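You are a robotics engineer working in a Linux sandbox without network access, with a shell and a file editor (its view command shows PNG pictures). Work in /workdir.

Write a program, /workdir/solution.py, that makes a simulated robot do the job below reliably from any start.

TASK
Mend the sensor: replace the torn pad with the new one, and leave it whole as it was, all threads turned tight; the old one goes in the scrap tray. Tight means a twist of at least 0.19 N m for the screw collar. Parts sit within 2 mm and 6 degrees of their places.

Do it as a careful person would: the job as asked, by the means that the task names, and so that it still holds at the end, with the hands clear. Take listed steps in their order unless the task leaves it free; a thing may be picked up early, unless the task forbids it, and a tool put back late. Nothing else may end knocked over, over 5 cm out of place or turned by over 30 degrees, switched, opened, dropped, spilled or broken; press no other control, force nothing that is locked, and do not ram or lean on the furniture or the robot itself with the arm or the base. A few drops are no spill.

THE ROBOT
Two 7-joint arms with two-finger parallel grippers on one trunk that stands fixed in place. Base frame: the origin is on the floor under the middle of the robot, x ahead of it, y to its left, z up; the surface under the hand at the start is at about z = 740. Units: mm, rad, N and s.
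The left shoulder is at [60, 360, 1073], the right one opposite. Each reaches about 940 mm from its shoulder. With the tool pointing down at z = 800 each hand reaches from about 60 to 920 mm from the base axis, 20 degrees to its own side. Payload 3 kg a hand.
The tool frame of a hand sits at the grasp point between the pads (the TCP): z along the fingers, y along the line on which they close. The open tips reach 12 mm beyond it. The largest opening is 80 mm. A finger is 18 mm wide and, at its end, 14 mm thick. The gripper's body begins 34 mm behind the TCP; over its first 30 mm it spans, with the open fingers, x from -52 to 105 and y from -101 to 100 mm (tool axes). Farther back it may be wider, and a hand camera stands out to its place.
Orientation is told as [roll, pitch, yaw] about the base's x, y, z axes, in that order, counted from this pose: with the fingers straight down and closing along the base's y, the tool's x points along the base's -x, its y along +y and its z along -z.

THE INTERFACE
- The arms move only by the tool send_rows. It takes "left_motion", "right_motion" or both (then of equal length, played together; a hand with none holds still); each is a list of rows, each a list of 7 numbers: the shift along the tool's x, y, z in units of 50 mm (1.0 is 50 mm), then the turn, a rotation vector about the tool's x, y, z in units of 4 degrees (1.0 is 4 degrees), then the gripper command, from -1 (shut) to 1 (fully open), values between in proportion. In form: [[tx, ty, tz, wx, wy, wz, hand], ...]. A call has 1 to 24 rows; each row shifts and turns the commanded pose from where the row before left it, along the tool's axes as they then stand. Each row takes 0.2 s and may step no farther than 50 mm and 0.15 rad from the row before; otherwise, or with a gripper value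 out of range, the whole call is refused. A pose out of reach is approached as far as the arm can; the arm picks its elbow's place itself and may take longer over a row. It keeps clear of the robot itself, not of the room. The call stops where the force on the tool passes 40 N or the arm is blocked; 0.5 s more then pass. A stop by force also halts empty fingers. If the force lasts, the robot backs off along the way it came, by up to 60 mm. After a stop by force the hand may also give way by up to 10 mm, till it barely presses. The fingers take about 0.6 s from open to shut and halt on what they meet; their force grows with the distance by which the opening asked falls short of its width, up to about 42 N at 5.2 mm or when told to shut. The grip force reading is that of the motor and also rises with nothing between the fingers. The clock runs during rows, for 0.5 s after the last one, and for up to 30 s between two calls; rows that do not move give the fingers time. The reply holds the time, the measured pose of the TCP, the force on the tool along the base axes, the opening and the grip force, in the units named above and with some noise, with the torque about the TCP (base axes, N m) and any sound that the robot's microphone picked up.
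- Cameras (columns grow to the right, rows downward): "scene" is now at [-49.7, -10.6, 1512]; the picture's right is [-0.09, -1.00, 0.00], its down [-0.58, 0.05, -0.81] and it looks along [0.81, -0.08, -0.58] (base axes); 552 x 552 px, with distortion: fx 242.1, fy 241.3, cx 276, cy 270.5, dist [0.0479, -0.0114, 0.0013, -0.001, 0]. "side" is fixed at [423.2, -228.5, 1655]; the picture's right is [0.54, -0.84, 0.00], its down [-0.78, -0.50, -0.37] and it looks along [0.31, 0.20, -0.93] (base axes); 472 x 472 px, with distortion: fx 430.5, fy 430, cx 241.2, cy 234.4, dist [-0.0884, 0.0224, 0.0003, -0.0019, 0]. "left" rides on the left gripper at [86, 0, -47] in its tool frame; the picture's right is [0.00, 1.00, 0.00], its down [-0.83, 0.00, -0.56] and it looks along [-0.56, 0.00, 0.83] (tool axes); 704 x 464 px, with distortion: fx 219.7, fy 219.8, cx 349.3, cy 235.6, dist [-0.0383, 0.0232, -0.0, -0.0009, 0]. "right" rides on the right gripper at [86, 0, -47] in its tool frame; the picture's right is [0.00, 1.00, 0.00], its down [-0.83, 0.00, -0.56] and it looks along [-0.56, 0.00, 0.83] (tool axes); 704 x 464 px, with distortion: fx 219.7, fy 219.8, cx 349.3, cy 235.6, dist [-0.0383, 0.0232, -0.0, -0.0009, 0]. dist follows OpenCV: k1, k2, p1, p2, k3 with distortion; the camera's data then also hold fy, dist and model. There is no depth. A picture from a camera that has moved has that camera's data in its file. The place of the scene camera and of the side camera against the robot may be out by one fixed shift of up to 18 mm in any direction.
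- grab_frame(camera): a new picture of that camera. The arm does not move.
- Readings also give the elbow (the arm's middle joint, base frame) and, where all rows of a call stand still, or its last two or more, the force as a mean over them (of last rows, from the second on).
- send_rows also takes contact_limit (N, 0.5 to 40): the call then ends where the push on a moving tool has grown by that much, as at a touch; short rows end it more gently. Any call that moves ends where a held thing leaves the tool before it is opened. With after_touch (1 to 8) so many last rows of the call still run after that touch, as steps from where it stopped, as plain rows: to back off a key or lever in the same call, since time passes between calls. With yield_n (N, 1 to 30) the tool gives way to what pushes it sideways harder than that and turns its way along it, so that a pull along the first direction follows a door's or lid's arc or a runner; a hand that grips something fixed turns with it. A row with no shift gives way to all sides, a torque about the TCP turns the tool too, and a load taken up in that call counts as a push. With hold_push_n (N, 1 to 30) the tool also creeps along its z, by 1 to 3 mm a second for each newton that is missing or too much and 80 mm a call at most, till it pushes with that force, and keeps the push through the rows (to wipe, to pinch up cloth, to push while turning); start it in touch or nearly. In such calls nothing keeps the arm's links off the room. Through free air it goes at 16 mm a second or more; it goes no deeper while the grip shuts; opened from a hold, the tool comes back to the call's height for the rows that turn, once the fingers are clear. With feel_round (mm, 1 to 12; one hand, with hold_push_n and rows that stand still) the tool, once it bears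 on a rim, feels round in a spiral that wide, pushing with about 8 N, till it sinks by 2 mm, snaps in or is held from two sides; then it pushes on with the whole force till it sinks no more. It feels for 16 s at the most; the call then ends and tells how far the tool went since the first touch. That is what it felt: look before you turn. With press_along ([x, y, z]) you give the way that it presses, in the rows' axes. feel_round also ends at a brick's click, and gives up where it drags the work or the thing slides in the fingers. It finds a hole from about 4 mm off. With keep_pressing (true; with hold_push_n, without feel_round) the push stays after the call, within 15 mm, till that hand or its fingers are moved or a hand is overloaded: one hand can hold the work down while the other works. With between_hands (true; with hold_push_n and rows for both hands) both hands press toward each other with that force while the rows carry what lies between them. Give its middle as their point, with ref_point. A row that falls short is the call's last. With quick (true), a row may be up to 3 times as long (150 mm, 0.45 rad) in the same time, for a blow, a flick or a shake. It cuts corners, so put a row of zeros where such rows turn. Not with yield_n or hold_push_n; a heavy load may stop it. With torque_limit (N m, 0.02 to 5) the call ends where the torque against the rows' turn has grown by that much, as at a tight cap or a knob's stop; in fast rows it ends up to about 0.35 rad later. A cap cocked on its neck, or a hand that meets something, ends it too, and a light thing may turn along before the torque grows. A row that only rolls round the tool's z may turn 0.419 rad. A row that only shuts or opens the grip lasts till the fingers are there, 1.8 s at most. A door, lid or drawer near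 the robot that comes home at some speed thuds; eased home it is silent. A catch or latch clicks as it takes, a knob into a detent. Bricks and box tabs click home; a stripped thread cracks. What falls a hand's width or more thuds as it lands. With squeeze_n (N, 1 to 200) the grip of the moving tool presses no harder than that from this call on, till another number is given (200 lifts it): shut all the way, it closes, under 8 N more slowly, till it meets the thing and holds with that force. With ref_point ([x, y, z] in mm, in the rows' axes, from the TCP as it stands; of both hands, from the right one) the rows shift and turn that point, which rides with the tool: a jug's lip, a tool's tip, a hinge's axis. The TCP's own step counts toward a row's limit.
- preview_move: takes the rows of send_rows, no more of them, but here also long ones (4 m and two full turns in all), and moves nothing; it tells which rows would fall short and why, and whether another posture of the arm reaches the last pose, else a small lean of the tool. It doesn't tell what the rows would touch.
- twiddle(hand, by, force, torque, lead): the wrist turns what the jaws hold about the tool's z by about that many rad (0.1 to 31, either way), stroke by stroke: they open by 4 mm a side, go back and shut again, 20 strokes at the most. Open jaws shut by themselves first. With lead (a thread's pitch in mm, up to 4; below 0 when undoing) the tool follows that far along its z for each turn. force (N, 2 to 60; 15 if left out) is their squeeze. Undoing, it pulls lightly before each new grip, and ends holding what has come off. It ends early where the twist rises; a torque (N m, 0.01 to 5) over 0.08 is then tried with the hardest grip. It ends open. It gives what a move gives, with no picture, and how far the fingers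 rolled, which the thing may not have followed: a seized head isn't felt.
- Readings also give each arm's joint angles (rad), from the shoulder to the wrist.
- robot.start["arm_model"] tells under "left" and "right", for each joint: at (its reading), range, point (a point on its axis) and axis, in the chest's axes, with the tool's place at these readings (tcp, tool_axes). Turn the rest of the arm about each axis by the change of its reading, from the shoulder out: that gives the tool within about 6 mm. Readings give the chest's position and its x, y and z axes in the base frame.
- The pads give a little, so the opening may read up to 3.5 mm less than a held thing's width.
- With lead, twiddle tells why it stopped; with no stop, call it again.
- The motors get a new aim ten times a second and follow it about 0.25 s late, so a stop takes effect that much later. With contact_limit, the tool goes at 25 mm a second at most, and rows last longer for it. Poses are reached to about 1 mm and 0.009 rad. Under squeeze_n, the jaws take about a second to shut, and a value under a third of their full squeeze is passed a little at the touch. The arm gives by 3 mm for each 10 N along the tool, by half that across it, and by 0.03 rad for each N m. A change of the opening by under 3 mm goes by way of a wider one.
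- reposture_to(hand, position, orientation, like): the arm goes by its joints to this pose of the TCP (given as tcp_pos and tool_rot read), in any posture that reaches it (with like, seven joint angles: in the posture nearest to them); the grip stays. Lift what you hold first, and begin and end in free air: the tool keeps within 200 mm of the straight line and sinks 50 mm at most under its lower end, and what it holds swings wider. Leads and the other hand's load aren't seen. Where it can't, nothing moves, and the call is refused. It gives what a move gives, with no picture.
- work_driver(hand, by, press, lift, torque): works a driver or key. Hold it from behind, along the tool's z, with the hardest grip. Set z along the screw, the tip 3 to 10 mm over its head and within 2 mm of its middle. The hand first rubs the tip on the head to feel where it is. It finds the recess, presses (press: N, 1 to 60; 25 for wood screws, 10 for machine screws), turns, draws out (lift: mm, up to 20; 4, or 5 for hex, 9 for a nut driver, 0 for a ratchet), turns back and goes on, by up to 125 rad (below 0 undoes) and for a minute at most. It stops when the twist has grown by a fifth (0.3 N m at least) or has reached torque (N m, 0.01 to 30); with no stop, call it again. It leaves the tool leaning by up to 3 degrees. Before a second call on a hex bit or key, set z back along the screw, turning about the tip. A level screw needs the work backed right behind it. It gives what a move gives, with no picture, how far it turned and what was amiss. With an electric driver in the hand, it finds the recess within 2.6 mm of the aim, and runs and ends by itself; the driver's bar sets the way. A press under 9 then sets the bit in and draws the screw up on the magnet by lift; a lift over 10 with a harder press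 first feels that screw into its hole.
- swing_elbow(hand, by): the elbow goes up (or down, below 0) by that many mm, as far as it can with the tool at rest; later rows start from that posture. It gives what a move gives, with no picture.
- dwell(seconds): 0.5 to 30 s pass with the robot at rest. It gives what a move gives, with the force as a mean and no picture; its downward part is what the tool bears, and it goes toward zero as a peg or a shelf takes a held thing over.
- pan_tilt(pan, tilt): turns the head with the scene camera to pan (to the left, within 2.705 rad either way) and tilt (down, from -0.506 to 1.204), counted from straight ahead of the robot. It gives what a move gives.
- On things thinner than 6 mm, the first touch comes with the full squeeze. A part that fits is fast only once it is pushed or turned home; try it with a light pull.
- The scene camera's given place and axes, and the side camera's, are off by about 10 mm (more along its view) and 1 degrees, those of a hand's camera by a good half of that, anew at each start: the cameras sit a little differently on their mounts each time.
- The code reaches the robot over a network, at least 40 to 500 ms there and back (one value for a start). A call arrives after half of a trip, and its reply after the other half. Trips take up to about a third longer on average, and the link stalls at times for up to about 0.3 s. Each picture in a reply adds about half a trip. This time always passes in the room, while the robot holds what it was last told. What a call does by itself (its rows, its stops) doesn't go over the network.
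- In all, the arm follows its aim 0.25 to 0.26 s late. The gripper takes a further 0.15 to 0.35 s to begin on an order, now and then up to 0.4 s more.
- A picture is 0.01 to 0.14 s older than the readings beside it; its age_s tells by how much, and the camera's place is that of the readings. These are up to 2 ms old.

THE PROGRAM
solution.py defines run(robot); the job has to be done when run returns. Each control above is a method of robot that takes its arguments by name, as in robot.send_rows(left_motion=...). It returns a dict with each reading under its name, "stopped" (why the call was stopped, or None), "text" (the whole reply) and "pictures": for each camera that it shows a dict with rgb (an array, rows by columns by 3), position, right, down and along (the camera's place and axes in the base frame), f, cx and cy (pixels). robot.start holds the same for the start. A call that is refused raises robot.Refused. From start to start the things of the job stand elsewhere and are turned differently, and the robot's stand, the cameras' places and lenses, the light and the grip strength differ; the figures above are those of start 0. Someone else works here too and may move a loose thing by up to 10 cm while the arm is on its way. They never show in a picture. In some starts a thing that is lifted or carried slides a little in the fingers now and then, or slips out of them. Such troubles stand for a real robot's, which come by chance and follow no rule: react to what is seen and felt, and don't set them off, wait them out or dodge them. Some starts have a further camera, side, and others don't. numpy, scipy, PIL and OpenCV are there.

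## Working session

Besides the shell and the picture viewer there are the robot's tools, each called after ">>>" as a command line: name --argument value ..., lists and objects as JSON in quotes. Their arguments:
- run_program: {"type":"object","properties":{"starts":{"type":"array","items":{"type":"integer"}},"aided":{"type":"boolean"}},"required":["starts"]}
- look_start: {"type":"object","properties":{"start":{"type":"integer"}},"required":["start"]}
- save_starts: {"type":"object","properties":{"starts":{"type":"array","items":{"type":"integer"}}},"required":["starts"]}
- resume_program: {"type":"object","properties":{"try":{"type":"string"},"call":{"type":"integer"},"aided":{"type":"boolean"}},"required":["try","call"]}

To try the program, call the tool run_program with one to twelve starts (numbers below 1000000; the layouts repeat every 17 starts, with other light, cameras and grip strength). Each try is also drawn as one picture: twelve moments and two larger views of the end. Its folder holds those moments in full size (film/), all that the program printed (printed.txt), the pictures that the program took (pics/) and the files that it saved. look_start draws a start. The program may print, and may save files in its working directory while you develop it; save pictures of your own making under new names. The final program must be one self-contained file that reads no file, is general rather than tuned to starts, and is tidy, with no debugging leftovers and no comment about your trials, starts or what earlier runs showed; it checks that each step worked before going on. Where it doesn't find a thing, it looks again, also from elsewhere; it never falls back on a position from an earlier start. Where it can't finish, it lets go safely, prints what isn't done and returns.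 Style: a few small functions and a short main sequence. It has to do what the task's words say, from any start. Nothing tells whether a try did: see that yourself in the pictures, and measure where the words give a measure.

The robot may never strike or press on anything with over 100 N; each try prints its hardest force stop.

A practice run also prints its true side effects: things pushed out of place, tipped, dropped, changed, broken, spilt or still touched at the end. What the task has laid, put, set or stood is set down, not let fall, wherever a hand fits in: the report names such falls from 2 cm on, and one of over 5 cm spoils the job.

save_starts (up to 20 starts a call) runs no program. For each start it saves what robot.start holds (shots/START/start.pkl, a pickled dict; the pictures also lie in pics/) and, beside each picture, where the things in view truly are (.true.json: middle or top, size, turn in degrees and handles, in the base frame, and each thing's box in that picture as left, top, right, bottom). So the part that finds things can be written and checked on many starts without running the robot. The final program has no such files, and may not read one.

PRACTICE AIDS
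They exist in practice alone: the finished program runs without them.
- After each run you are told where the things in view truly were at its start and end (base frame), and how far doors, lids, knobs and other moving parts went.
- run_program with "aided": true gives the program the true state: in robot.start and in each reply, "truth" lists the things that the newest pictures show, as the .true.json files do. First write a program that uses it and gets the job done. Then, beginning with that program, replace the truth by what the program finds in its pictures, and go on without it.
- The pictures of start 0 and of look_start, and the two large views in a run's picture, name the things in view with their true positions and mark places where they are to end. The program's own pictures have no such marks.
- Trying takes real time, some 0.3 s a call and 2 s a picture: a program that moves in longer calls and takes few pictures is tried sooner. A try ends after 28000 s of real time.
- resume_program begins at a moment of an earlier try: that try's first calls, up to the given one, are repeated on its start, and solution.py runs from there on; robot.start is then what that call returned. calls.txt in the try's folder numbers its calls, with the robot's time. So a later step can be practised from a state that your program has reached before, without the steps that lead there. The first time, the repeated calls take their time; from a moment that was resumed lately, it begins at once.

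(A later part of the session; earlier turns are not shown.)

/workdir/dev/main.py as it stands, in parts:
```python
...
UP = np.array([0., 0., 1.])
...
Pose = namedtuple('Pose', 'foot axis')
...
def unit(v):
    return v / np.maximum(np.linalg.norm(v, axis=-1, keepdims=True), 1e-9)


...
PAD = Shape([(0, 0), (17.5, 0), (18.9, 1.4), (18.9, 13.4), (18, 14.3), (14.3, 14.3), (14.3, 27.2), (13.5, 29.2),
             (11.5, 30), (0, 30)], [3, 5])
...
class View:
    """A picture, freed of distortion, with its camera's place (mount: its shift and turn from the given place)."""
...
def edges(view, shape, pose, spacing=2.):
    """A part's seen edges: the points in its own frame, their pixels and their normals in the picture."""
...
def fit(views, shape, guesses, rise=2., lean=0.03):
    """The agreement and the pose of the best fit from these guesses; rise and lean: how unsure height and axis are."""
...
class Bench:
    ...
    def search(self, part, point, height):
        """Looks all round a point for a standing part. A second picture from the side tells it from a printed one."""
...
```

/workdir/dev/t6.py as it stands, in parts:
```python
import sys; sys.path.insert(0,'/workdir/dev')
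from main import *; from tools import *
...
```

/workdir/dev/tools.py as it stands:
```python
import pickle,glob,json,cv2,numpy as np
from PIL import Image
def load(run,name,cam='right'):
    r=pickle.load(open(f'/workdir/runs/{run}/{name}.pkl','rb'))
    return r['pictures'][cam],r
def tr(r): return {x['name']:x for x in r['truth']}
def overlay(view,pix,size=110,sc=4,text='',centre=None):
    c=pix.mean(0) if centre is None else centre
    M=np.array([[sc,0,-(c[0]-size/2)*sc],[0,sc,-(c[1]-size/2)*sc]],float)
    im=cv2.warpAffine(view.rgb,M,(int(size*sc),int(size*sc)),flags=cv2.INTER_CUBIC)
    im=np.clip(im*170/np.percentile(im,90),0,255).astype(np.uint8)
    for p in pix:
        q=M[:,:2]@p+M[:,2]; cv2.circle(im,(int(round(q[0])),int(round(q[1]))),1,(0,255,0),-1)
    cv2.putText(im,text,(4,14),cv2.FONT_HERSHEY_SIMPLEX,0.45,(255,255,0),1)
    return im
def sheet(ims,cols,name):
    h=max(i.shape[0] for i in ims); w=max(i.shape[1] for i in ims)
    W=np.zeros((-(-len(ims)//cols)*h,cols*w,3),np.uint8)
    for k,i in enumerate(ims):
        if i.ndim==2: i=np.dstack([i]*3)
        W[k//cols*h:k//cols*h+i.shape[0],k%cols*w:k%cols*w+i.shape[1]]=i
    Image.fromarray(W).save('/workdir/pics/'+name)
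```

```bash
cd /workdir && grep -m1 "stopped in row 14" runs/013_start0/log.txt; grep -m1 "passed its limit" runs/013_start0/log.txt; sed -n '/^ 6[0-9] .*unscrew>feel/,$p' runs/013_start6/log.txt | grep -v "PIC\|grip_collar" | sed 's/>> stopped in row \([0-9]*\).*/STOP\1/; s/set_aside>//; s/views_around>//; s/look_over>//; s/, /,/g; s/\.0\([],]\)/\1/g' | cut -c1-200 | head -330
```

```text
 19 39s find_sensor>calibrate>feel_table>feel R[718.7, -149.9, 831.0] r[0.0, 0.2, 0.2] F[1.0, 0.0, 0.0] T0.0 w42.2 >> stopped in row 14 (right hand): the force on the tool changed by as much as was asked; the commanded pose now lies on the row's line, as far along as the tool got
 86 177s set_aside>pick>unscrew>roll R[719.7, -150.0, 807.1] r[-0.3, -0.3, -21.9] F[1.0, 2.0, -1.0] T0.03 w57.8 >> stops so far: 1, the hardest at 40 N | stopped in row 4 (right hand): the force on the tool passed its limit at 40 N (the readings are from after the stop); the commanded pose is now the measured one
 63 103s pick>unscrew>feel R[720.1,0.7,808.3] r[0,-0.1,90.6] F[-4,1,2] T-0.05 w57.4 STOP4
 68 112s pick>unscrew>roll R[720.3,0.8,808.2] r[-0.1,0,90.7] F[-4,1,1] T0.0 w57.6 
        * screw collar[720,0,807]t0
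 69 113s pick>unscrew>feel R[721.4,0.4,815.6] r[-0.1,0.1,90.5] F[0,0,-1] T-0.01 w57.6 
        * screw collar[721,-1,814]t0
 70 116s pick>lift>feel R[720.8,0.4,849.2] r[0,0.1,90.5] F[-0,0,-2] T0.0 w57.6 
        * screw collar[721,-1,848]t0
 71 117s pick>lift>go R[720.4,0.2,860] r[0,0.1,90.5] F[1,-0,-1] T-0.02 w57.6 
        * screw collar[721,-1,859]t0
     = fit 0.87 [721,-1.5,842.3] tilt 0.1
     = look_at_hold [1.6,-0.6,17.7] [0.1,-0.1]
 73 121s lower>carry>go R[599.7,-0.6,859.4] r[-0.1,0.1,0.3] F[-0,-0,-1] T-0.03 w57.6 
        * screw collar[599,-1,858]t0
 74 122s lower>carry>go R[597.8,1.4,772.7] r[-0.1,0.1,-0.1] F[-1,0,-0] T-0.02 w57.6 
        * screw collar[597,1,771]t0
     = fit 0.86 [597.5,0.8,754.2] tilt 0.2
     = look_at_hold [0.3,-0.5,18.5] [0.3,-0.1]
 76 123s lower>carry>go R[597.6,-0.2,764.1] r[-0.1,0.1,-0.1] F[-1,-0,-1] T0.0 w57.6 
        * screw collar[597,0,763]t0
 77 125s lower>feel R[597.1,-0.6,757.8] r[-0.1,0.1,-0.1] F[0,-1,-1] T0.01 w57.6 STOP7
        * screw collar[596,-1,756]t0
     = lower -0.4
 78 126s release>jaws R[597.1,-0.5,757.8] r[-0.1,0.1,-0.1] F[0,1,-1] T-0.01 w74.0 
 79 128s release>go R[597.2,-1.1,858] r[-0.1,0.1,-0.1] F[-0,0,0] T0.03 w74.0 
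 80 130s find_free_place>go R[557.3,0.3,1000.9] r[-0.1,0.1,-0.1] F[-0,1,0] T-0.01 w74.0 
     = find_free_place [518.8,79.5,739.7]
 82 132s pick>find>look_closely>go R[738.3,-1.6,860.1] r[-0.1,0.2,-0.1] F[-1,-0,-0] T-0.03 w74.0 
     = fit 0.78 [721.2,-0.5,805.4] tilt 0.6
     = spot clamp ring [721.2,-0.5,805.4] tilt 0.6
 84 134s pick>grasp>jaws R[738.3,-1.6,859.4] r[-0.1,0.1,-0.1] F[0,-0,-0] T-0.03 w66.9 
 85 135s pick>grasp>go R[721.1,0,861.1] r[-0.1,0,-0.1] F[0,-0,-1] T0.0 w66.9 
 86 136s pick>grasp>go R[721,0.6,835.1] r[0.3,0,0.3] F[-1,0,0] T-0.01 w66.9 
     = fit 0.74 [721.1,-0.7,805.4] tilt 0.5
 88 137s pick>grasp R[721.3,-1.4,830.1] r[-0.2,-0.1,-0.1] F[-0,0,0] T0.0 w66.9 
     = fit 0.74 [721.3,-0.3,805.5] tilt 0.6
 90 139s pick>grasp R[721.9,0.2,819] r[-0.1,-0.1,-0.1] F[-0,-1,-0] T0.0 w66.9 
 91 139s pick>grasp>go R[721.9,0.3,817.9] r[0.4,0,-0.1] F[0,-0,-0] T0.0 w66.9 
 92 140s pick>grasp>go R[721.1,-0.6,819.3] r[-0.3,0.4,0.4] F[0,0,0] T-0.05 w66.9 
 93 142s pick>grasp>close_on>jaws R[721.3,-0.7,819.6] r[-0.2,0.4,0.4] F[0,-0,-0] T-0.02 w44.3 
        * clamp ring[720,-1,810]t0
 94 144s pick>lift>feel R[720.7,-0.2,839.1] r[-0.2,0.4,0.4] F[-0,1,-0] T0.01 w44.3 
        * clamp ring[720,0,830]t0
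 95 145s pick>lift>go R[720.7,-0.8,860.3] r[-0.2,0.4,0.4] F[-0,0,-0] T0.04 w44.3 
        * clamp ring[719,-1,851]t0
        * clamp ring[720,-1,851]t0
     = fit 0.91 [720.8,-1.2,846.3] tilt 0.3
     = look_at_hold [-0.2,-0.4,14] [0.7,-0.2]
 97 148s lower>carry>go R[518.4,80.4,856.6] r[-0.3,0.5,-0.3] F[0,1,-1] T0.03 w44.3 
        * clamp ring[517,81,848]t0
 98 149s lower>carry>go R[518.7,80.3,769.1] r[-0.2,0.6,0.2] F[0,1,-2] T0.05 w44.4 
        * clamp ring[518,80,759]t0
        * clamp ring[517,80,759]t0
     = fit 0.94 [518.6,79.7,754.2] tilt 0.2
     = look_at_hold [-0,-0.6,14.9] [0.7,-0]
100 150s lower>carry>go R[519.6,80.4,760.9] r[0.1,0.7,-0.1] F[-0,-0,-0] T0.01 w44.4 
        * clamp ring[518,81,751]t0
101 152s lower>feel R[519.9,80.8,754.2] r[0.1,0.7,-0.1] F[0,0,0] T-0.03 w44.4 STOP8
        * clamp ring[519,81,745]t0
     = lower -0.4
102 154s release>jaws R[520.2,79.7,754.5] r[0.1,0.7,-0.1] F[0,0,-0] T-0.03 w60.5 
        * clamp ring[519,80,744]t0
103 155s release>go R[518.6,79,858.5] r[0.1,0.7,-0.1] F[-0,-0,-0] T-0.01 w60.5 
104 157s scrap>find_tray>go R[641.2,99.7,1000] r[0.2,0.4,-0.1] F[0,0,-0] T-0.02 w60.5 
     = spot_tray [656.8,165.5,743.7]
106 159s scrap>hand_on>find_free_place>go R[557.8,-0.4,999.3] r[-0.1,-0.4,0] F[1,-1,1] T0.02 w60.5 
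     = find_free_place [522.8,187.5,739.7]
108 162s scrap>hand_on>pick>find>look_closely>go R[737.4,-0.3,862.2] r[0,0.2,-0.1] F[0,0,0] T-0.03 w60.5 
     = fit 0.95 [721.4,-0.5,790.5] tilt 0.3
     = fit 0.68 [709.1,0.6,791.3] tilt 0.1
     = spot torn pad [721.4,-0.5,790.5] tilt 0.3
110 164s scrap>hand_on>pick>grasp>jaws R[736.8,-1.7,860.8] r[0,0.3,-0.1] F[1,-1,0] T0.01 w60.5 
111 165s scrap>hand_on>pick>grasp>go R[720.3,0.3,859.5] r[0.1,-0.2,0.4] F[-0,0,-1] T-0.01 w60.5 
112 165s scrap>hand_on>pick>grasp>go R[720.8,0,841.4] r[-0.4,-0.4,-0.1] F[0,-0,1] T0.0 w60.5 
     = fit 0.93 [721.6,-0.9,790.6] tilt 0.5
114 167s scrap>hand_on>pick>grasp R[722.1,-1,835.3] r[0,0.3,-0.1] F[0,0,0] T0.0 w60.5 
     = fit 0.93 [721.9,-0.8,790.8] tilt 1.0
116 169s scrap>hand_on>pick>grasp R[723.7,-0.1,810.8] r[0,0.3,0] F[1,-1,0] T-0.02 w60.5 
117 170s scrap>hand_on>pick>grasp>go R[721.3,-1.1,808.1] r[0.1,-0.2,-0.1] F[1,0,1] T0.01 w60.5 
118 171s scrap>hand_on>pick>grasp>go R[721.5,-1.1,808.4] r[0.1,-0.2,-0.1] F[-0,0,-0] T0.01 w60.5 
119 172s scrap>hand_on>pick>grasp>go R[723,-1,809.6] r[0,0.3,0.4] F[0,-1,-0] T0.0 w60.5 
120 174s scrap>hand_on>pick>grasp>close_on>jaws R[722.9,-0.6,809.4] r[0,0.3,0.4] F[0,0,-0] T0.0 w36.8 
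        * torn pad[720,-1,807]t0
121 175s scrap>hand_on>pick>lift>feel R[722.6,-1.4,818.7] r[0,0.3,0.4] F[1,-0,-1] T0.04 w36.8 
        * torn pad[720,-1,816]t0
122 176s scrap>hand_on>pick>lift>go R[722,-1.2,860.1] r[0,0.3,0.4] F[0,0,-1] T-0.01 w36.8 
        * torn pad[719,-1,858]t0
     = fit 0.80 [721,-1.5,842.3] tilt 3.8
     = look_at_hold [0.9,-0.3,17.8] [4,-0.3]
124 179s scrap>hand_on>lower>carry>go R[525,189.8,859.2] r[-0.3,3.7,-0.2] F[0,0,-0] T-0.01 w36.8 
        * torn pad[522,190,857]t3
125 180s scrap>hand_on>lower>carry>go R[524.9,187.4,771.8] r[-0.1,4.1,-0.1] F[0,-0,0] T-0.01 w36.8 
        * torn pad[522,187,770]t4
        * torn pad[522,187,769]t4
     = fit 0.82 [522.9,186.8,753.9] tilt 0.3
     = look_at_hold [0.7,-0.6,18] [4.4,0]
127 182s scrap>hand_on>lower>carry>go R[524.8,188.9,762.9] r[-0.2,4.1,-0.1] F[-0,0,0] T0.0 w36.8 
        * torn pad[522,189,761]t4
128 183s scrap>hand_on>lower>feel R[525.6,187.6,758.3] r[-0.2,4.1,-0.1] F[0,1,0] T0.01 w36.8 STOP5
        * torn pad[523,188,756]t4
     = lower 0.7
129 184s scrap>hand_on>release>jaws R[525.6,187.6,758.3] r[-0.2,4.1,-0.1] F[0,0,0] T-0.02 w52.9 
        * torn pad[523,188,755]t0
130 186s scrap>hand_on>release>go R[525.7,187.5,860.7] r[-0.2,4.5,0.4] F[1,1,-1] T-0.01 w52.9 
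131 190s scrap>hand_on>use>park>go R[425.8,-414.4,1057.9] r[0,0.1,-0.1] F[0,2,-0] T-0.01 w52.9 
132 194s scrap>pick>find>look_closely>go L[537.9,185.3,861.6] r[0,0,0] F[-1,-0,-0] T-0.01 w80.2 
     = fit 0.92 [524.8,183.1,730.8] tilt 0.8
     = spot torn pad [524.8,183.1,730.8] tilt 0.8
134 196s scrap>pick>calibrate>go L[549.2,183,866.2] r[0,0,0] F[0,0,0] T-0.02 w80.2 
     = fit 0.94 [524.7,183,730.4] tilt 0.3
     = spot torn pad [524.7,183,730.4] tilt 0.3
137 199s scrap>pick>calibrate>go L[525.2,183.7,858.1] r[0.2,0.3,75] F[-0,1,-0] T-0.02 w80.2 
138 200s scrap>pick>calibrate>go L[526.3,185.4,797.1] r[0.1,-0.4,74.8] F[-1,-0,0] T0.0 w80.2 
140 203s scrap>pick>calibrate>go L[524,181.5,798.8] r[0,-0.4,0] F[0,0,-0] T0.04 w80.2 
142 205s scrap>pick>calibrate>go L[524.7,182.6,798.3] r[-0.5,0.1,-70.3] F[0,0,0] T0.02 w80.2 
     = fit 0.93 [524.6,183,730.3] tilt 0.0
     = fit 0.90 [528.6,186.5,731.1] tilt 0.0
     = fit 0.92 [524.3,183.3,731.2] tilt 0.0
     = fit 0.91 [520.3,185.8,730.9] tilt 0.0
     = fit_mount [3.90634,4.87168,-7.20589,0.00049,0.00339,0.00115] [524.33,187.54,739.7]
144 209s scrap>pick>grasp>jaws L[524.8,182.6,798.3] r[-0.5,0,-70] F[1,1,-0] T0.01 w59.4 
145 211s scrap>pick>grasp>go L[524.9,187.1,789.5] r[-0.1,-0.3,0.5] F[-0,0,-0] T-0.01 w60.2 
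     = fit 0.93 [524.5,187.5,739.8] tilt 0.6
147 212s scrap>pick>grasp L[523.6,187.8,786.7] r[0,-0.3,-0.2] F[1,-0,0] T0.0 w60.2 
     = fit 0.91 [524.7,187.7,739.8] tilt 0.8
149 215s scrap>pick>grasp L[524.9,188.1,757.4] r[-0.1,0.2,-0.3] F[1,-1,-0] T0.02 w60.2 
150 216s scrap>pick>grasp>go L[525.1,187.6,757.9] r[0.2,0.3,0.2] F[-1,-1,1] T-0.01 w60.2 
151 218s scrap>pick>grasp>close_on>jaws L[525.1,187.8,757.9] r[0.2,0.3,0.1] F[-1,0,0] T0.02 w36.9 
152 219s scrap>pick>lift>feel L[524.6,188.2,767.6] r[0.2,0.3,0.1] F[-0,-0,-0] T0.0 w36.9 
        * torn pad[523,188,764]t0
153 221s scrap>pick>lift>go L[524.3,188.2,859.7] r[0.2,0.3,0.2] F[-0,0,-1] T-0.01 w36.9 
        * torn pad[523,188,856]t0
        * torn pad[523,188,857]t0
     = fit 0.76 [524.6,188,841.9] tilt 1.2
     = look_at_hold [-0.4,-0.3,17.8] [-1,0]
155 223s scrap>go L[657,165.6,899.8] r[-0.1,-0.1,0] F[1,-0,-2] T-0.03 w36.9 
        * torn pad[656,166,897]t0
        * torn pad[656,166,897]t1
     = spot_tray [658.8,165.5,743.7]
157 225s scrap>lower>carry>go L[659.6,166.9,776.5] r[0.1,-0.9,0] F[0,0,0] T0.01 w36.9 
        * torn pad[658,167,773]t1
     = fit 0.84 [658.3,166.6,758.5] tilt 1.7
     = look_at_hold [1.5,-0.3,18] [0.8,-0]
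159 226s scrap>lower>carry>go L[659.3,165.2,766.8] r[-0.2,0.6,0] F[-0,-0,-0] T0.0 w36.9 
        * torn pad[658,165,764]t1
160 228s scrap>lower>feel L[659,165.1,762.2] r[-0.2,0.6,0] F[-1,0,-1] T0.02 w36.9 STOP5
        * torn pad[657,165,759]t0
     = lower 0.5
161 229s scrap>release>jaws L[659,165.1,762.2] r[-0.2,0.6,0] F[0,0,0] T0.03 w52.8 
162 231s scrap>release>go L[658.3,164.9,859.3] r[-0.2,0.6,0] F[0,1,0] T0.01 w52.8 
163 232s scrap>find>look_closely>go L[674.5,165.5,860.4] r[0.4,0.3,0] F[-1,-0,0] T0.02 w52.8 
     = fit 0.93 [658.5,164.6,744.4] tilt 0.7
     = spot torn pad [658.5,164.6,744.4] tilt 0.7
165 233s scrap>go L[658.8,164.8,898.1] r[-0.1,-0.1,0] F[-0,0,-1] T-0.02 w52.8 
     = spot_tray [658.8,165.5,743.7]
167 235s put_on>hand_on>find>search>go L[676.6,-61.1,961.5] r[0,0,0.1] F[1,0,-0] T0.0 w52.8 
169 237s put_on>hand_on>find>search>go L[676.8,18.4,961.1] r[-0.3,-0.1,0] F[0,-0,0] T-0.03 w52.8 
     = fit 0.90 [657.9,165.9,743.7] tilt 0.7
     = fit 0.70 [793.6,-59.5,740.2] tilt 0.1
     = fit 0.57 [745.6,1.9,740.4] tilt 0.4
     = spot new pad [793.6,-59.5,740.2] tilt 0.1
171 240s put_on>hand_on>find>look_closely>go L[728.9,-13,860.7] r[0.4,0.4,0] F[0,0,0] T-0.01 w52.8 
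     = fit 0.75 [792.2,-59.9,741] tilt 0.4
     = spot new pad [792.2,-59.9,741] tilt 0.4
173 244s put_on>hand_on>use>park>go L[430.8,413.4,1056.8] r[-0.2,-0.4,-0.1] F[-0,1,0] T0.01 w52.8 
174 248s put_on>pick>find>look_closely>go R[772.7,-76.2,860.2] r[-0.2,0.1,-0.2] F[0,0,0] T0.0 w52.9 
     = fit 0.80 [791.3,-61.3,741.4] tilt 0.5
     = spot new pad [791.3,-61.3,741.4] tilt 0.5
176 250s put_on>pick>grasp>jaws R[772.3,-75.1,859.2] r[-0.2,0.1,-0.2] F[-0,1,0] T-0.02 w59.8 
177 251s put_on>pick>grasp>go R[785.6,-65,860] r[-0.1,5.8,-0.1] F[-1,-0,1] T-0.02 w59.8 >> right hand out of reach,approached as far as the arm can: row 1 (row 1: the arm is stretched; short by 6.0 mm
178 252s put_on>pick>grasp>go R[787,-64,859.9] r[-0.2,6.3,-0.1] F[-0,-0,-1] T0.02 w59.8 >> right hand out of reach,approached as far as the arm can: row 1 (row 1: the arm is stretched; short by 5.0 mm
179 253s put_on>pick>grasp>go R[786.4,-64.3,849.3] r[0.1,6.7,-0.1] F[0,-0,0] T0.0 w59.8 >> right hand out of reach,approached as far as the arm can: row 1 (row 1: the arm is stretched; short by 25.0 m
180 254s put_on>pick>grasp>go R[785.7,-64.1,840.5] r[0.1,6.8,0] F[0,0,-0] T0.02 w59.8 >> right hand out of reach,approached as far as the arm can: row 1 (row 1: the arm is stretched; short by 20.0 mm 
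181 255s put_on>pick>grasp>go R[784.7,-64.4,835] r[0.1,6.8,0] F[1,0,0] T-0.07 w59.8 >> right hand out of reach,approached as far as the arm can: row 1 (row 1: the arm is stretched; short by 21.0 mm an
!!! Trouble: the right arm fell short of its aim.
182 256s let_go R[784.8,-64.4,835.4] r[0.1,6.8,-0.1] F[-0,0,1] T0.0 w59.8 
183 257s let_go>jaws R[784.8,-64.4,835.3] r[0.1,6.8,-0.1] F[0,-0,0] T0.02 w75.8 
184 258s let_go R[785.5,-65.4,859.6] r[0.1,6.8,-0.1] F[1,1,-0] T0.03 w75.8 
185 259s put_on>pick>find>look_closely>go R[771.9,-74.4,859.5] r[-0.3,0.2,0.3] F[0,-1,-0] T0.0 w75.8 
     = fit 0.80 [791.4,-60.7,741.6] tilt 0.6
     = spot new pad [791.4,-60.7,741.6] tilt 0.6
187 261s put_on>pick>grasp>jaws R[771.6,-74.1,859.9] r[-0.3,0.3,0.3] F[0,0,0] T0.03 w60.0 
188 262s put_on>pick>grasp>go R[786.7,-64.6,859.9] r[0.2,6,-0.1] F[-0,-1,-1] T0.02 w60.0 >> right hand out of reach,approached as far as the arm can: row 1 (row 1: the arm is stretched; short by 6.0 m
189 263s put_on>pick>grasp>go R[787.5,-63.6,859.3] r[0.1,6.2,-0.1] F[0,-0,0] T-0.03 w60.0 >> right hand out of reach,approached as far as the arm can: row 1 (row 1: the arm is stretched; short by 5.0 
190 264s put_on>pick>grasp>go R[786.2,-63.6,847.8] r[0,6.8,-0.1] F[-0,-0,0] T-0.01 w60.0 >> right hand out of reach,approached as far as the arm can: row 1 (row 1: the arm is stretched; short by 23.0 
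191 265s put_on>pick>grasp>go R[785.6,-63.6,840.9] r[0,6.8,-0.1] F[1,0,-1] T0.01 w60.0 >> right hand out of reach,approached as far as the arm can: row 1 (row 1: the arm is stretched; short by 21.0 mm
192 266s put_on>pick>grasp>go R[785.5,-64.5,834.9] r[0,6.8,-0.1] F[-0,0,-1] T-0.01 w60.0 >> right hand out of reach,approached as far as the arm can: row 1 (row 1: the arm is stretched; short by 19.0 
!!! Trouble: the right arm fell short of its aim.
193 267s let_go R[785.5,-64.5,834.7] r[0,6.8,-0.1] F[0,0,0] T-0.02 w60.0 
194 268s let_go>jaws R[785.5,-64.5,834.7] r[0,6.8,-0.1] F[-0,-1,1] T0.0 w76.1 
195 269s let_go R[785.5,-64.5,860.4] r[0,6.8,-0.1] F[0,-0,0] T-0.01 w76.1 
196 270s put_on>pick>find>look_closely>go R[771.2,-75.5,859.9] r[0.1,0.2,-0.1] F[0,0,-3] T-0.01 w76.1 
     = fit 0.78 [791.6,-60.9,741.3] tilt 0.9
     = spot new pad [791.6,-60.9,741.3] tilt 0.9
198 272s put_on>pick>grasp>jaws R[771.9,-75.6,860.5] r[0.1,0.1,-0.1] F[-1,0,-1] T-0.02 w60.4 
199 274s put_on>pick>grasp>go R[790.5,-60.4,859.5] r[0.1,7.7,-45] F[-0,0,0] T0.02 w60.4 
200 275s put_on>pick>grasp>go R[791.3,-61.4,792] r[0,8.4,-44.8] F[0,1,-0] T-0.02 w60.4 
     = fit 0.85 [791.7,-60.4,741.1] tilt 1.4
202 276s put_on>pick>grasp R[791.2,-59.4,787.3] r[-0.1,7.9,-44.7] F[0,0,1] T-0.01 w60.4 
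     = fit 0.86 [791.9,-60.9,740.9] tilt 1.8
204 279s put_on>pick>grasp R[790.3,-63.1,760.3] r[0,7.9,-45.3] F[-0,-0,-1] T0.01 w60.4 
205 280s put_on>pick>grasp>go R[790.3,-63,760.4] r[0,7.9,-45.3] F[1,-0,0] T0.02 w60.4 >> right hand out of reach,approached as far as the arm can: row 1 (row 1: the arm is stretched; short by 5.0 mm a
206 282s put_on>pick>grasp>go R[790,-60.6,760.7] r[0.1,7.8,-44.8] F[0,1,-0] T0.0 w60.4 
207 282s put_on>pick>grasp>go R[790.1,-60.7,760.8] r[0.2,7.8,-44.8] F[-0,0,1] T-0.03 w60.4 >> right hand out of reach,approached as far as the arm can: row 1 (row 1: the arm is stretched; short by 4.0
208 284s put_on>pick>grasp>close_on>jaws R[790.3,-61.2,761] r[0.2,7.8,-44.8] F[1,0,-0] T0.02 w36.4 
        * new pad[791,-62,755]t0
209 286s put_on>pick>lift>feel R[790.1,-61,769.8] r[0.2,7.8,-44.8] F[0,-0,-1] T0.0 w36.4 
        * new pad[791,-62,764]t0
210 287s put_on>pick>lift>go R[791,-60.4,859] r[0.1,7.8,-44.8] F[0,0,-0] T-0.01 w36.4 
        * new pad[792,-61,853]t0
     = fit 0.66 [791.3,-60.1,838.1] tilt 7.4
     = look_at_hold [-2.8,0.4,20.7] [0.4,0]
212 290s put_on>lower>carry>go R[717.2,-1.7,860.1] r[0.4,0.4,-0.3] F[0,0,-1] T0.05 w36.4 
        * new pad[719,-1,854]t7
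213 290s put_on>lower>carry>go R[719.7,0.5,831.8] r[0,0.2,0.2] F[-1,0,1] T-0.01 w36.4 
        * new pad[721,0,826]t8
        * new pad[721,0,823]t7
     = fit 0.73 [724.6,-0.5,807.9] tilt 7.8
     = look_at_hold [-5,-1,23.9] [8.1,0]
215 292s put_on>lower>carry>go R[718.4,-0.1,822.4] r[-0.1,8.5,-0.1] F[-0,1,-0] T0.03 w36.4 
        * new pad[719,0,817]t1
216 293s put_on>lower>carry>go R[719.2,0.3,825.7] r[0,7.9,-0.1] F[0,-1,-0] T0.02 w36.4 
        * new pad[720,0,820]t0
217 294s put_on>lower>carry>go R[719.3,0.3,824.5] r[0,7.9,-0.1] F[0,0,-0] T0.0 w36.4 
        * new pad[720,0,819]t0
218 297s put_on>lower>feel R[719.5,0,813] r[0,7.9,-0.1] F[-1,0,0] T0.0 w36.4 STOP12
        * new pad[721,0,807]t0
     = lower -3.0
219 298s put_on>release>jaws R[718.8,-0.3,813] r[0,7.9,-0.1] F[0,-1,-1] T-0.02 w52.3 
        * new pad[720,0,807]t0
220 299s put_on>release>go R[720.3,0.3,859.9] r[0.1,7.9,-0.1] F[1,-0,0] T0.01 w52.3 
221 302s put_on>seated>go R[720.3,-1.3,860.1] r[0.1,0.2,70.3] F[0,-0,-0] T-0.01 w52.3 
223 305s put_on>seated>go R[720.6,-0,860.2] r[0.2,0,-20.1] F[0,0,-0] T0.01 w52.3 
     = fit 0.87 [719.7,-0.6,791.4] tilt 1.3
225 307s put_on>pick>find>look_closely>go R[536.2,78.5,859.1] r[-0.1,-0.2,-0.3] F[-0,-0,0] T0.01 w52.3 
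     = fit 0.99 [519.9,80.1,739] tilt 0.6
     = spot clamp ring [519.9,80.1,739] tilt 0.6
227 308s put_on>pick>grasp>jaws R[536.4,78.7,859.3] r[0,-0.1,0.2] F[-0,-0,0] T0.02 w67.2 
228 309s put_on>pick>grasp>go R[520.5,79.9,858.6] r[0,-0.2,-0.4] F[-0,-0,-0] T0.0 w67.2 
229 311s put_on>pick>grasp>go R[518.6,82.5,770.1] r[-0.1,0.4,0.1] F[-0,-0,1] T0.01 w67.2 
     = fit 0.98 [520.1,80.2,739.4] tilt 0.6
231 312s put_on>pick>grasp R[520.1,79.7,765.3] r[0,-0.1,0.1] F[0,0,0] T-0.02 w67.2 
     = fit 0.97 [520,80,739.5] tilt 0.3
233 314s put_on>pick>grasp R[518.8,80.7,752.4] r[0,-0.1,0.1] F[-0,0,0] T-0.01 w67.2 
234 315s put_on>pick>grasp>go R[520.3,79.9,752.3] r[0,-0.1,0.1] F[-0,1,0] T0.03 w67.2 
235 316s put_on>pick>grasp>close_on>jaws R[520.3,80.1,752.2] r[-0.1,0.2,-0.3] F[-1,-0,0] T0.0 w44.6 
        * clamp ring[519,80,745]t0
236 318s put_on>pick>lift>feel R[520.5,79.5,773] r[-0.1,0.2,-0.4] F[0,-0,0] T-0.02 w44.6 
        * clamp ring[519,80,765]t0
237 320s put_on>pick>lift>go R[521,78.1,858.8] r[-0.1,0.2,-0.4] F[-1,1,-0] T0.03 w44.6 
        * clamp ring[519,78,851]t0
     = fit 0.91 [520.3,77.8,846.3] tilt 0.2
     = look_at_hold [0.7,-0.2,12.5] [0.4,-0]
239 322s put_on>lower>carry>go R[720.5,0.2,860.4] r[-0.1,0.3,0.3] F[0,0,-1] T-0.01 w44.6 
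        * clamp ring[719,0,853]t0
240 323s put_on>lower>carry>go R[721.5,0.1,846.7] r[0,0.2,0.3] F[-0,-0,-1] T0.01 w44.6 
        * clamp ring[720,0,839]t0
        * clamp ring[720,0,838]t0
     = fit 0.93 [721.2,-0.4,833.2] tilt 0.3
     = look_at_hold [0.3,-0.5,13.5] [0.5,0]
242 325s put_on>lower>carry>go R[721.6,0.3,838.2] r[0.4,0.9,-0.3] F[0,-0,-0] T-0.04 w44.6 
        * clamp ring[720,0,830]t1
243 325s put_on>lower>carry>go R[721.3,0.5,838.8] r[0,0.3,-0.2] F[0,1,-1] T0.01 w44.6 
        * clamp ring[720,0,831]t0
244 326s put_on>lower>carry>go R[721.2,0.1,839.7] r[0,0.3,0.3] F[-0,0,-1] T-0.02 w44.6 
        * clamp ring[720,0,832]t0
245 330s put_on>lower>feel R[721.3,0.6,818.4] r[0,0.3,0.3] F[1,0,1] T0.03 w44.6 STOP16
        * clamp ring[720,1,810]t0
     = lower -0.8
246 331s put_on>release>jaws R[721.3,0.6,818.4] r[0,0.3,0.3] F[0,-1,0] T-0.01 w60.3 
247 333s put_on>release>go R[720.8,0.3,859.8] r[0,0.3,0.2] F[-0,-0,-1] T0.0 w60.3 
248 335s put_on>seated>go R[721.5,0.1,859.5] r[0.1,0.2,70.2] F[-0,-1,0] T-0.03 w60.3 
250 338s put_on>seated>go R[720.8,-1.5,860.6] r[0,0.1,-20.3] F[-0,0,0] T-0.01 w60.3 
     = fit 0.78 [720.6,0.4,806.1] tilt 1.4
252 340s put_on>pick>find>look_closely>go R[610.8,-3.3,857.3] r[0.1,-0.2,0.1] F[0,-0,-0] T0.03 w60.3 
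     = fit 0.97 [597.3,-0.9,739.3] tilt 0.1
     = spot screw collar [597.3,-0.9,739.3] tilt 0.1
254 341s put_on>pick>grasp>jaws R[610.6,-2.6,857.6] r[0.1,0,0.2] F[-1,-0,0] T0.01 w78.4 
255 342s put_on>pick>grasp>go R[598.9,0.1,860.3] r[0.1,0,0.1] F[0,1,0] T0.01 w78.4 
256 343s put_on>pick>grasp>go R[597.8,-0.5,793.6] r[-0.4,-0.1,-0.3] F[-0,-0,-0] T-0.01 w78.4 
     = fit 0.93 [596.9,-0.7,739.7] tilt 0.2
258 345s put_on>pick>grasp R[596.7,-0.6,789.7] r[0.1,0,0] F[-1,-0,0] T-0.01 w78.4 
     = fit 0.91 [596.9,-0.8,739.6] tilt 0.2
260 348s put_on>pick>grasp R[596.6,-1.1,760] r[0.1,0,0.2] F[-0,0,0] T0.0 w78.4 
261 349s put_on>pick>grasp>close_on>jaws R[596.5,-1.1,760] r[0.1,0,0.2] F[-1,-1,0] T0.0 w57.7 
262 352s put_on>pick>lift>feel R[596.6,-0.6,794.1] r[0.1,-0.1,0.2] F[0,1,0] T-0.03 w57.7 
        * screw collar[596,-1,790]t0
263 354s put_on>pick>lift>go R[597.1,-1.3,859] r[0.1,0,0.2] F[-0,-1,-0] T-0.01 w57.7 
        * screw collar[597,-1,855]t0
     = fit 0.87 [597.1,-1.3,838.5] tilt 0.1
     = look_at_hold [0,-0.1,20.5] [0.1,0.1]
265 357s put_on>lower>carry>go R[720,-0.7,860.2] r[-0.1,0.3,89.4] F[0,-0,-1] T0.03 w57.7 
        * screw collar[720,-1,856]t0
266 358s put_on>lower>carry>go R[721.3,0.2,847.9] r[0.1,0,90.5] F[0,1,-0] T0.01 w57.7 
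        * screw collar[721,0,844]t0
        * screw collar[721,0,843]t0
     = fit 0.89 [721.8,-1.1,826.4] tilt 0.1
     = look_at_hold [1.3,-0.5,21.5] [0,0]
268 359s put_on>lower>carry>go R[720.5,-0.1,841.8] r[0.1,0,89.9] F[0,0,0] T0.0 w57.7 
        * screw collar[721,0,838]t0
269 360s put_on>lower>carry>go R[720.2,1.1,841.5] r[0.1,0,89.9] F[-1,0,-1] T0.0 w57.7 
        * screw collar[720,1,838]t0
270 365s put_on>lower>feel R[719.6,1.8,816.9] r[0.1,0,89.9] F[-0,-0,-0] T0.01 w57.7 STOP19
        * screw collar[720,2,813]t0
     = lower 9.7
271 366s put_on>lower>carry>go R[720.9,0.1,849.7] r[0.1,0,89.9] F[-0,-0,-0] T-0.03 w57.7 
        * screw collar[721,0,846]t0
     = fit 0.88 [721.3,-1,829.1] tilt 0.2
     = look_at_hold [1.1,-0.4,20.6] [-0.2,0.1]
273 367s put_on>lower>carry>go R[719.8,1.3,840] r[0.1,0,89.9] F[-0,-2,-2] T-0.03 w57.7 
        * screw collar[720,1,836]t0
274 368s put_on>lower>carry>go R[721,0.8,840.9] r[-0.1,-0.4,90.4] F[-0,1,-1] T0.0 w57.7 
        * screw collar[721,1,837]t0
275 369s put_on>lower>carry>go R[720.1,0.2,840.2] r[-0.1,-0.3,89.8] F[2,0,-1] T0.01 w57.7 
        * screw collar[720,0,837]t0
276 374s put_on>lower>feel R[720.2,0,810.9] r[0,-0.3,89.9] F[0,-2,-0] T0.0 w57.7 STOP22
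        * screw collar[720,0,807]t0
     = lower 4.6
277 378s put_on>tighten>roll R[720.1,-0.4,810.2] r[0,-0.1,-70.1] F[0,0,-2] T-0.03 w57.7 
        * screw collar[720,0,806]t0
283 389s put_on>tighten>roll R[719.9,0.2,807] r[0.3,0.1,-69.9] F[2,1,-2] T0.0 w57.4 
288 399s put_on>tighten>roll R[719.7,0.3,807.4] r[0.1,0.3,-69.8] F[-4,-0,0] T0.03 w56.8 
        * screw collar[720,0,805]t0
294 409s put_on>tighten>roll R[720,-0.4,806.5] r[-0.1,-0.4,-69.9] F[-3,0,0] T-0.01 w56.6 
        * screw collar[720,0,804]t0
299 419s put_on>tighten>roll R[719.9,0.3,807.2] r[0.1,-0.1,-69.9] F[-3,0,1] T-0.01 w57.1 
304 429s put_on>tighten>roll R[719.8,-0.2,806.7] r[0.1,0.1,-69.9] F[-2,-2,0] T-0.02 w57.4 
        * screw collar[720,0,803]t0
309 437s put_on>tighten>roll R[720.1,-0.3,806.9] r[-0.1,0,-17] F[-0,0,-0] T-0.06 w57.6 STOP13
        * screw collar[720,0,802]t0
314 443s put_on>tighten>roll R[720.4,0.1,808.2] r[0.3,-0.2,28.6] F[0,3,-0] T0.22 w57.8 
```

```bash
cd /workdir && ls runs/013_start6/pics | tr '\n' ' ' | cut -c1-900; cat runs/013_start6/pics/211_right.json; grep -n "fit_mount" runs/013_start6/log.txt
cat >> dev/tools.py <<'E'
import re
def pic(run,n,cam=None):
    f=glob.glob(f'/workdir/runs/{run}/pics/{n:03d}_{cam or "*"}.png')[0]
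    d=json.load(open(f[:-4]+'.json')); d['rgb']=np.array(Image.open(f).convert('RGB')); d['cam']=f[:-4].split('_')[-1]; return d
def mounts(run):
    L=open(f'/workdir/runs/{run}/log.txt').read().split('\n'); out={}; side='right'
    for l in L:
        m=re.search(r' ([LR])\[',l)
        if m: side='left' if m[1]=='L' else 'right'
        if '= fit_mount' in l: out[side]=np.array(eval(l[l.index('['):l.index(']')+1]))
    return out
def truth_at(run,n): return {x['name']:x for x in pickle.load(open(f'/workdir/runs/{run}/truth_{n:03d}.pkl','rb'))}
E
cat > dev/t7.py <<'E'
import sys; sys.path.insert(0,'/workdir/dev')
from main import *; from tools import *
run='013_start6'; M=mounts(run); ims=[]
for n,name in [(211,'new pad'),(214,'new pad'),(123,'torn pad'),(154,'torn pad')]:
    p=pic(run,n); v=View(p,M[p['cam']]); t=truth_at(run,n)[name]; c=np.array(t['centre'])+[1,0,0]
    hor=unit(v.axes[:,2]*[1,1,0])
    for a in (-8,0,8):
        ax=unit(UP+np.tan(np.radians(a))*hor)
        sc,q=fit([v],PAD,[Pose(c-15*ax,ax)],lean=.05)
        pts,pix,nrm=edges(v,PAD,q); 
        ims.append(overlay(v,pix,110,4.2,f'{n} t{t["tilt"]} from {a}: {sc:.2f} tilt {np.degrees(q.axis@hor):.1f} d{np.round(q.foot+15*q.axis-c,1)}'))
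sheet(ims,3,'m3.png')
E
python3 dev/t7.py
```

```text
000_left.json 000_left.png 000_right.json 000_right.png 000_scene.json 000_scene.png 000_side.json 000_side.png 003_right.json 003_right.png 006_right.json 006_right.png 008_right.json 008_right.png 009_right.json 009_right.png 013_right.json 013_right.png 015_right.json 015_right.png 018_right.json 018_right.png 027_right.json 027_right.png 029_right.json 029_right.png 090_right.json 090_right.png 094_right.json 094_right.png 101_right.json 101_right.png 103_right.json 103_right.png 108_right.json 108_right.png 110_right.json 110_right.png 118_right.json 118_right.png 121_right.json 121_right.png 128_right.json 128_right.png 130_right.json 130_right.png 133_right.json 133_right.png 137_right.json 137_right.png 139_right.json 139_right.png 148_right.json 148_right.png 152_right.json 152_right.png 160_left.json 160_left.png 162_left.json 162_left.png 163_left.json 163_left.png 166_left.js
28:     = fit_mount [-1.27829, 3.14318, -7.90373, 0.00614, -0.0001, 0.00416] [720.76, -0.53, 740.0]
38:     = fit_mount [-1.29795, 2.97595, -7.64554, 0.00615, -3e-05, 0.00394] [720.76, -0.53, 739.7]
232:     = fit_mount [3.90634, 4.87168, -7.20589, 0.00049, 0.00339, 0.00115] [524.33, 187.54, 739.7]cat: runs/013_start6/pics/211_right.json: No such file or directory
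Traceback (most recent call last):
  File "/workdir/dev/t7.py", line 5, in <module>
    p=pic(run,n); v=View(p,M[p['cam']]); t=truth_at(run,n)[name]; c=np.array(t['centre'])+[1,0,0]
  File "/workdir/dev/tools.py", line 25, in pic
    f=glob.glob(f'/workdir/runs/{run}/pics/{n:03d}_{cam or "*"}.png')[0]
      ~~~~~~~~~~~~~~~~~~~~~~~~~~~~~~~~~~~~~~~~~~~~~~~~~~~~~~~~~~~~~~~^^^
IndexError: list index out of range
```

View /workdir/pics/m3.png

```text
The path /workdir/pics/m3.png does not exist. Please provide a valid path.
```

```bash
cd /workdir && python3 - <<'E'
s=open('dev/tools.py').read()
s=s.replace("""    f=glob.glob(f'/workdir/runs/{run}/pics/{n:03d}_{cam or "*"}.png')[0]
""","""    ns=[int(l.split()[0]) for l in open(f'/workdir/runs/{run}/log.txt') if ' PIC ' in l]
    fs=sorted((f for f in glob.glob(f'/workdir/runs/{run}/pics/*.png') if '/000_' not in f),key=lambda f:int(f.split('/')[-1].split('_')[0]))
    assert len(ns)==len(fs),(len(ns),len(fs))
    f=fs[ns.index(n)]
""")
open('dev/tools.py','w').write(s)
E
python3 dev/t7.py; cat runs/013_start6/pics/003_right.json; du -sh runs; df -h /workdir | tail -1
```

```text
{"position": [507.9, 0.2, 1089.3], "right": [0.0013, 1.0, 0.0005], "down": [0.8261, -0.0013, 0.5635], "along": [0.5635, -0.0004, -0.8261], "f": 219.7, "cx": 349.3, "cy": 235.6, "fy": 219.8, "dist": [-0.0383, 0.0232, -0.0, -0.0009, 0], "model": "radial", "age_s": 0.044}274M	runs
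/dev/vda        252G  1.7G   80G   3% /
```

View /workdir/pics/m3.png

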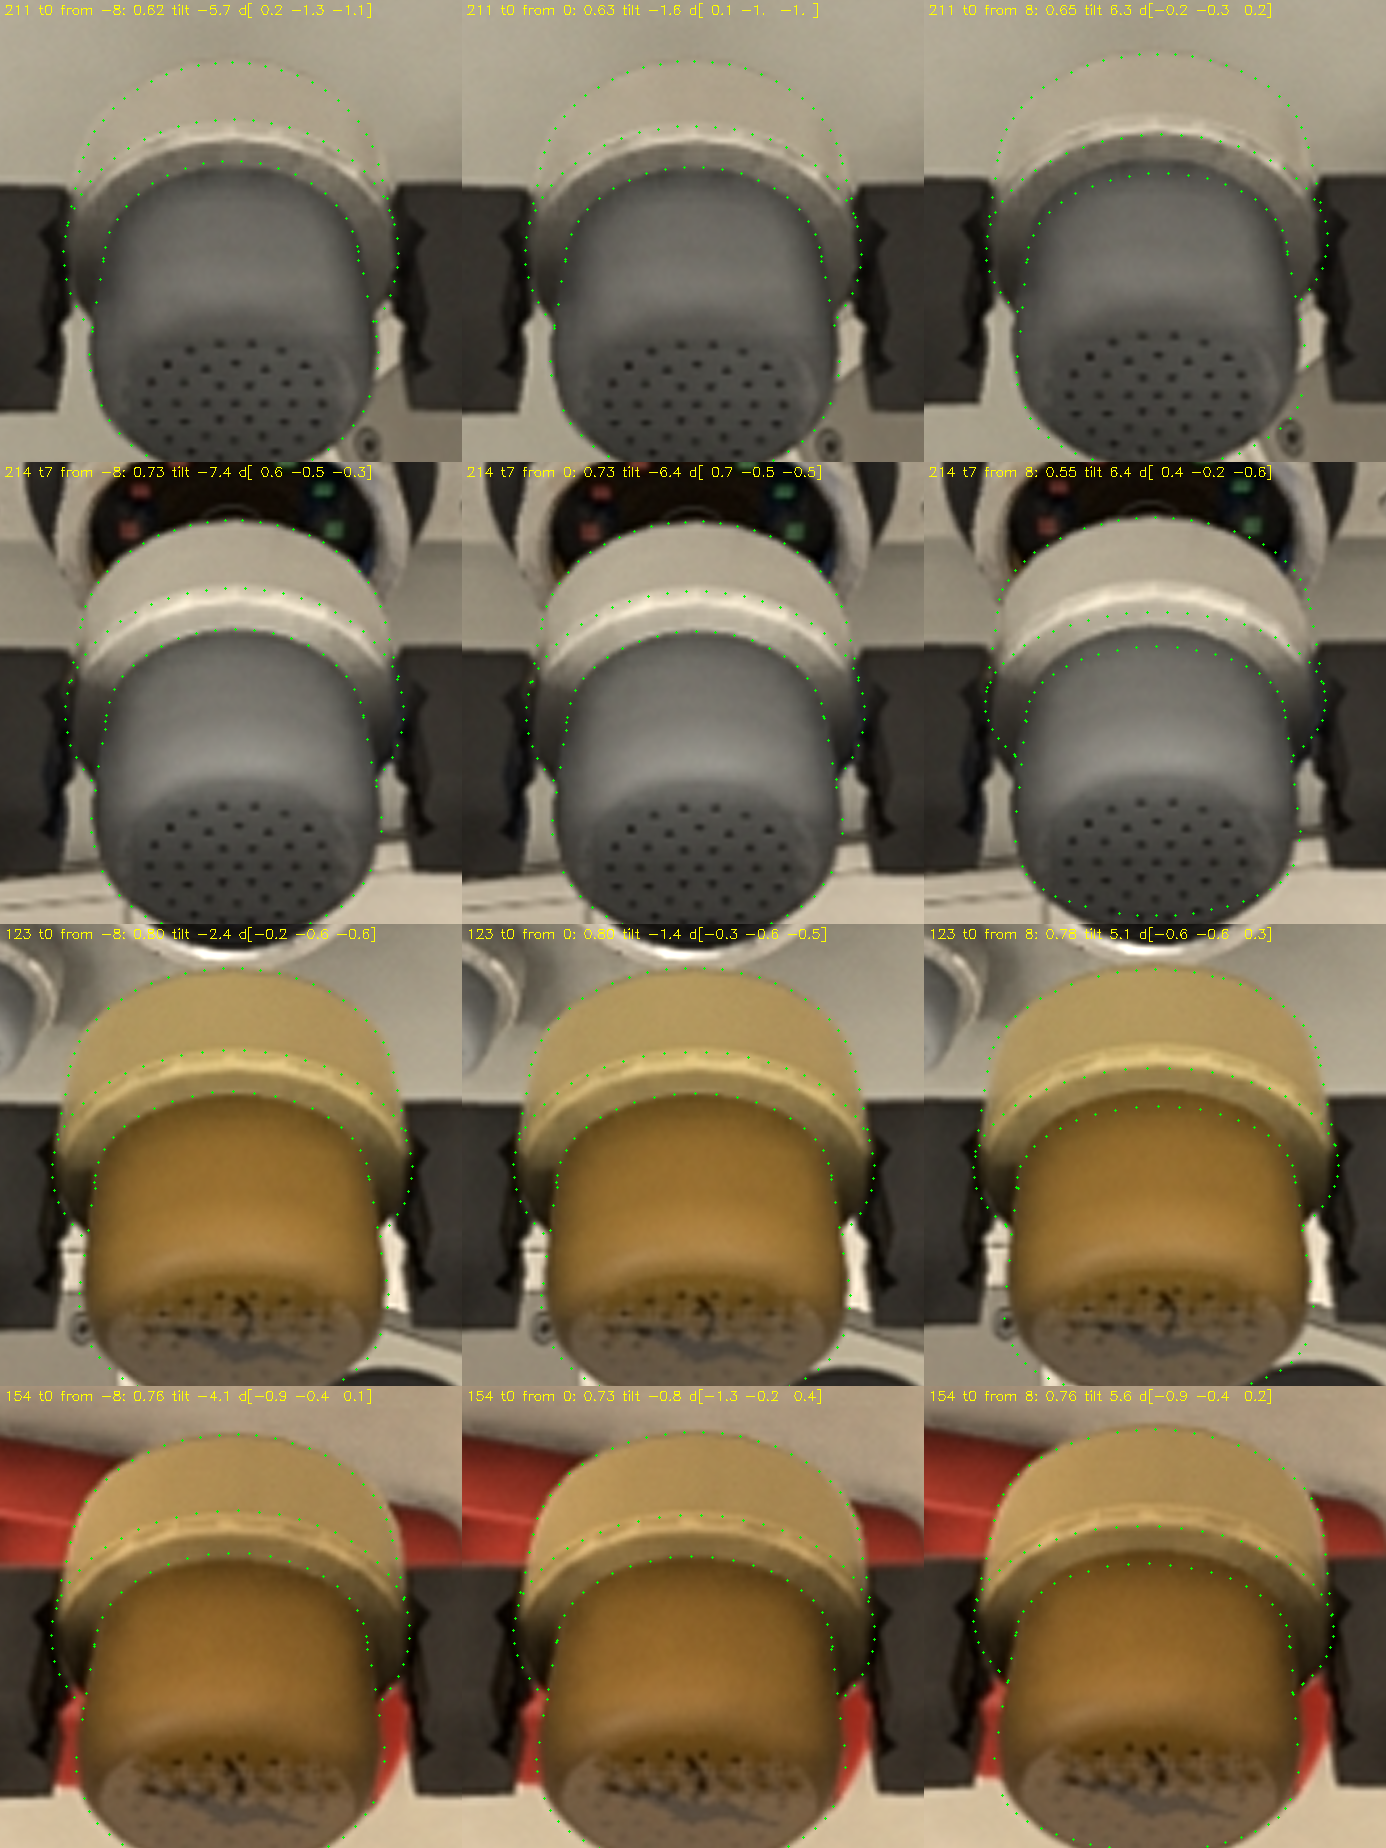

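```bash
cd /workdir && cat > lg.sh <<'E'
#!/bin/bash
# lg.sh run from to [grep -v pattern]
awk -v a=$2 -v b=$3 '/^ *[0-9]+ /{n=$1+0} n>=a&&n<=b' runs/$1/log.txt | grep -v "${4:-PIC}" | sed 's/>> stops so far[^|]*|\?/>>/; s/>> *stopped in row \([0-9]*\) ([a-z]* hand): the force on the tool changed.*/STOP\1/; s/>>$//; s/set_aside>//; s/views_around>//; s/look_over>//; s/look_closely>//; s/, /,/g; s/\.0\([],]\)/\1/g; s/^ *\*/   */' | cut -c1-220
E
chmod +x lg.sh; ./lg.sh 013_start0 110 175 "PIC\|grip_collar"
```

```text
116 230s pick>unscrew>roll R[719.9,-151,807.9] r[0,0.2,89.3] F[2,-2,-1] T-0.45 w58.1 
117 232s pick>unscrew>feel R[719.9,-151,807.9] r[0,0.2,89.3] F[3,-2,0] T-0.37 w58.1 STOP2
124 244s pick>unscrew>roll R[718.8,-149.6,806.4] r[0.1,-0.7,-30.3] F[1,2,0] T-0.05 w57.6 >> stopped in row 4 (right hand): the force on the tool passed its limit at 40 N (the readings are from after the stop); the comman
!!! Trouble: the collar would not turn.
125 245s let_go R[718.8,-149.6,806.4] r[0.1,-0.7,-30.3] F[0,1,-1] T-0.02 w57.6 
126 247s let_go>feel R[718.8,-149.6,806.4] r[0.1,-0.7,-30.3] F[0,0,-1] T-0.02 w57.6 STOP2
127 248s let_go>jaws R[718.7,-149.6,806.3] r[0.1,-0.7,-30.3] F[-0,-0,-0] T-0.02 w73.6 
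128 250s let_go R[719.8,-150.2,860.2] r[0.1,-0.7,-30.3] F[-0,-0,0] T0.03 w73.6 
129 252s find_free_place>go R[555.7,-149.6,1000] r[-0.1,-0.4,0.3] F[0,-1,-0] T-0.03 w73.6 
     = find_free_place [591.4,-141.8,739.7]
131 255s pick>find>go R[734,-150.9,857.3] r[0.2,0.3,-0.2] F[0,-0,1] T0.03 w73.6 
     = fit 0.83 [719,-149.9,790.2] tilt 0.1
     = spot screw collar [719,-149.9,790.2] tilt 0.1
141 273s pick>unscrew>roll R[720.1,-150.9,808.7] r[0,0,89.4] F[1,-2,-1] T-0.52 w57.9 
142 275s pick>unscrew>feel R[720.1,-150.9,808.7] r[0,0,89.4] F[2,-2,1] T-0.35 w57.9 STOP3
147 285s pick>unscrew>roll R[720,-150.7,808.7] r[0,0.1,90] F[0,-4,-0] T-0.36 w57.9 
148 286s pick>unscrew>feel R[720,-150.7,808.7] r[0,0.1,90] F[-1,-4,0] T-0.05 w57.8 STOP2
153 297s pick>unscrew>roll R[720,-151.2,808.5] r[0,0.2,89.6] F[-0,-2,2] T-0.45 w57.9 
154 299s pick>unscrew>feel R[720,-151.2,808.5] r[0.1,0.2,89.6] F[-2,-3,-0] T-0.35 w57.9 STOP3
159 309s pick>unscrew>roll R[720.1,-149.8,808.2] r[-0.2,-0.1,89.6] F[2,1,0] T-0.53 w58.0 
160 311s pick>unscrew>feel R[720.1,-149.8,808.2] r[-0.1,-0.1,89.6] F[0,0,-1] T-0.33 w58.0 STOP2
165 322s pick>unscrew>roll R[720,-151.8,808] r[-0.1,-0.1,89.5] F[0,-3,0] T-0.4 w57.8 
166 324s pick>unscrew>feel R[720.1,-151.1,808.5] r[-0.2,-0.1,90.2] F[-0,0,0] T0.0 w57.8 STOP3
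   * screw collar[720,-150,807]t1
   * screw collar[720,-150,807]t0
171 334s pick>unscrew>roll R[719.9,-150.3,808.3] r[-0.3,0.1,90.8] F[3,-4,1] T0.01 w57.8 
172 336s pick>unscrew>feel R[719.6,-149.3,810] r[-0.2,0.1,91] F[2,-3,-1] T0.02 w57.8 STOP4
   * screw collar[720,-149,808]t3
   * screw collar[720,-150,807]t0
```

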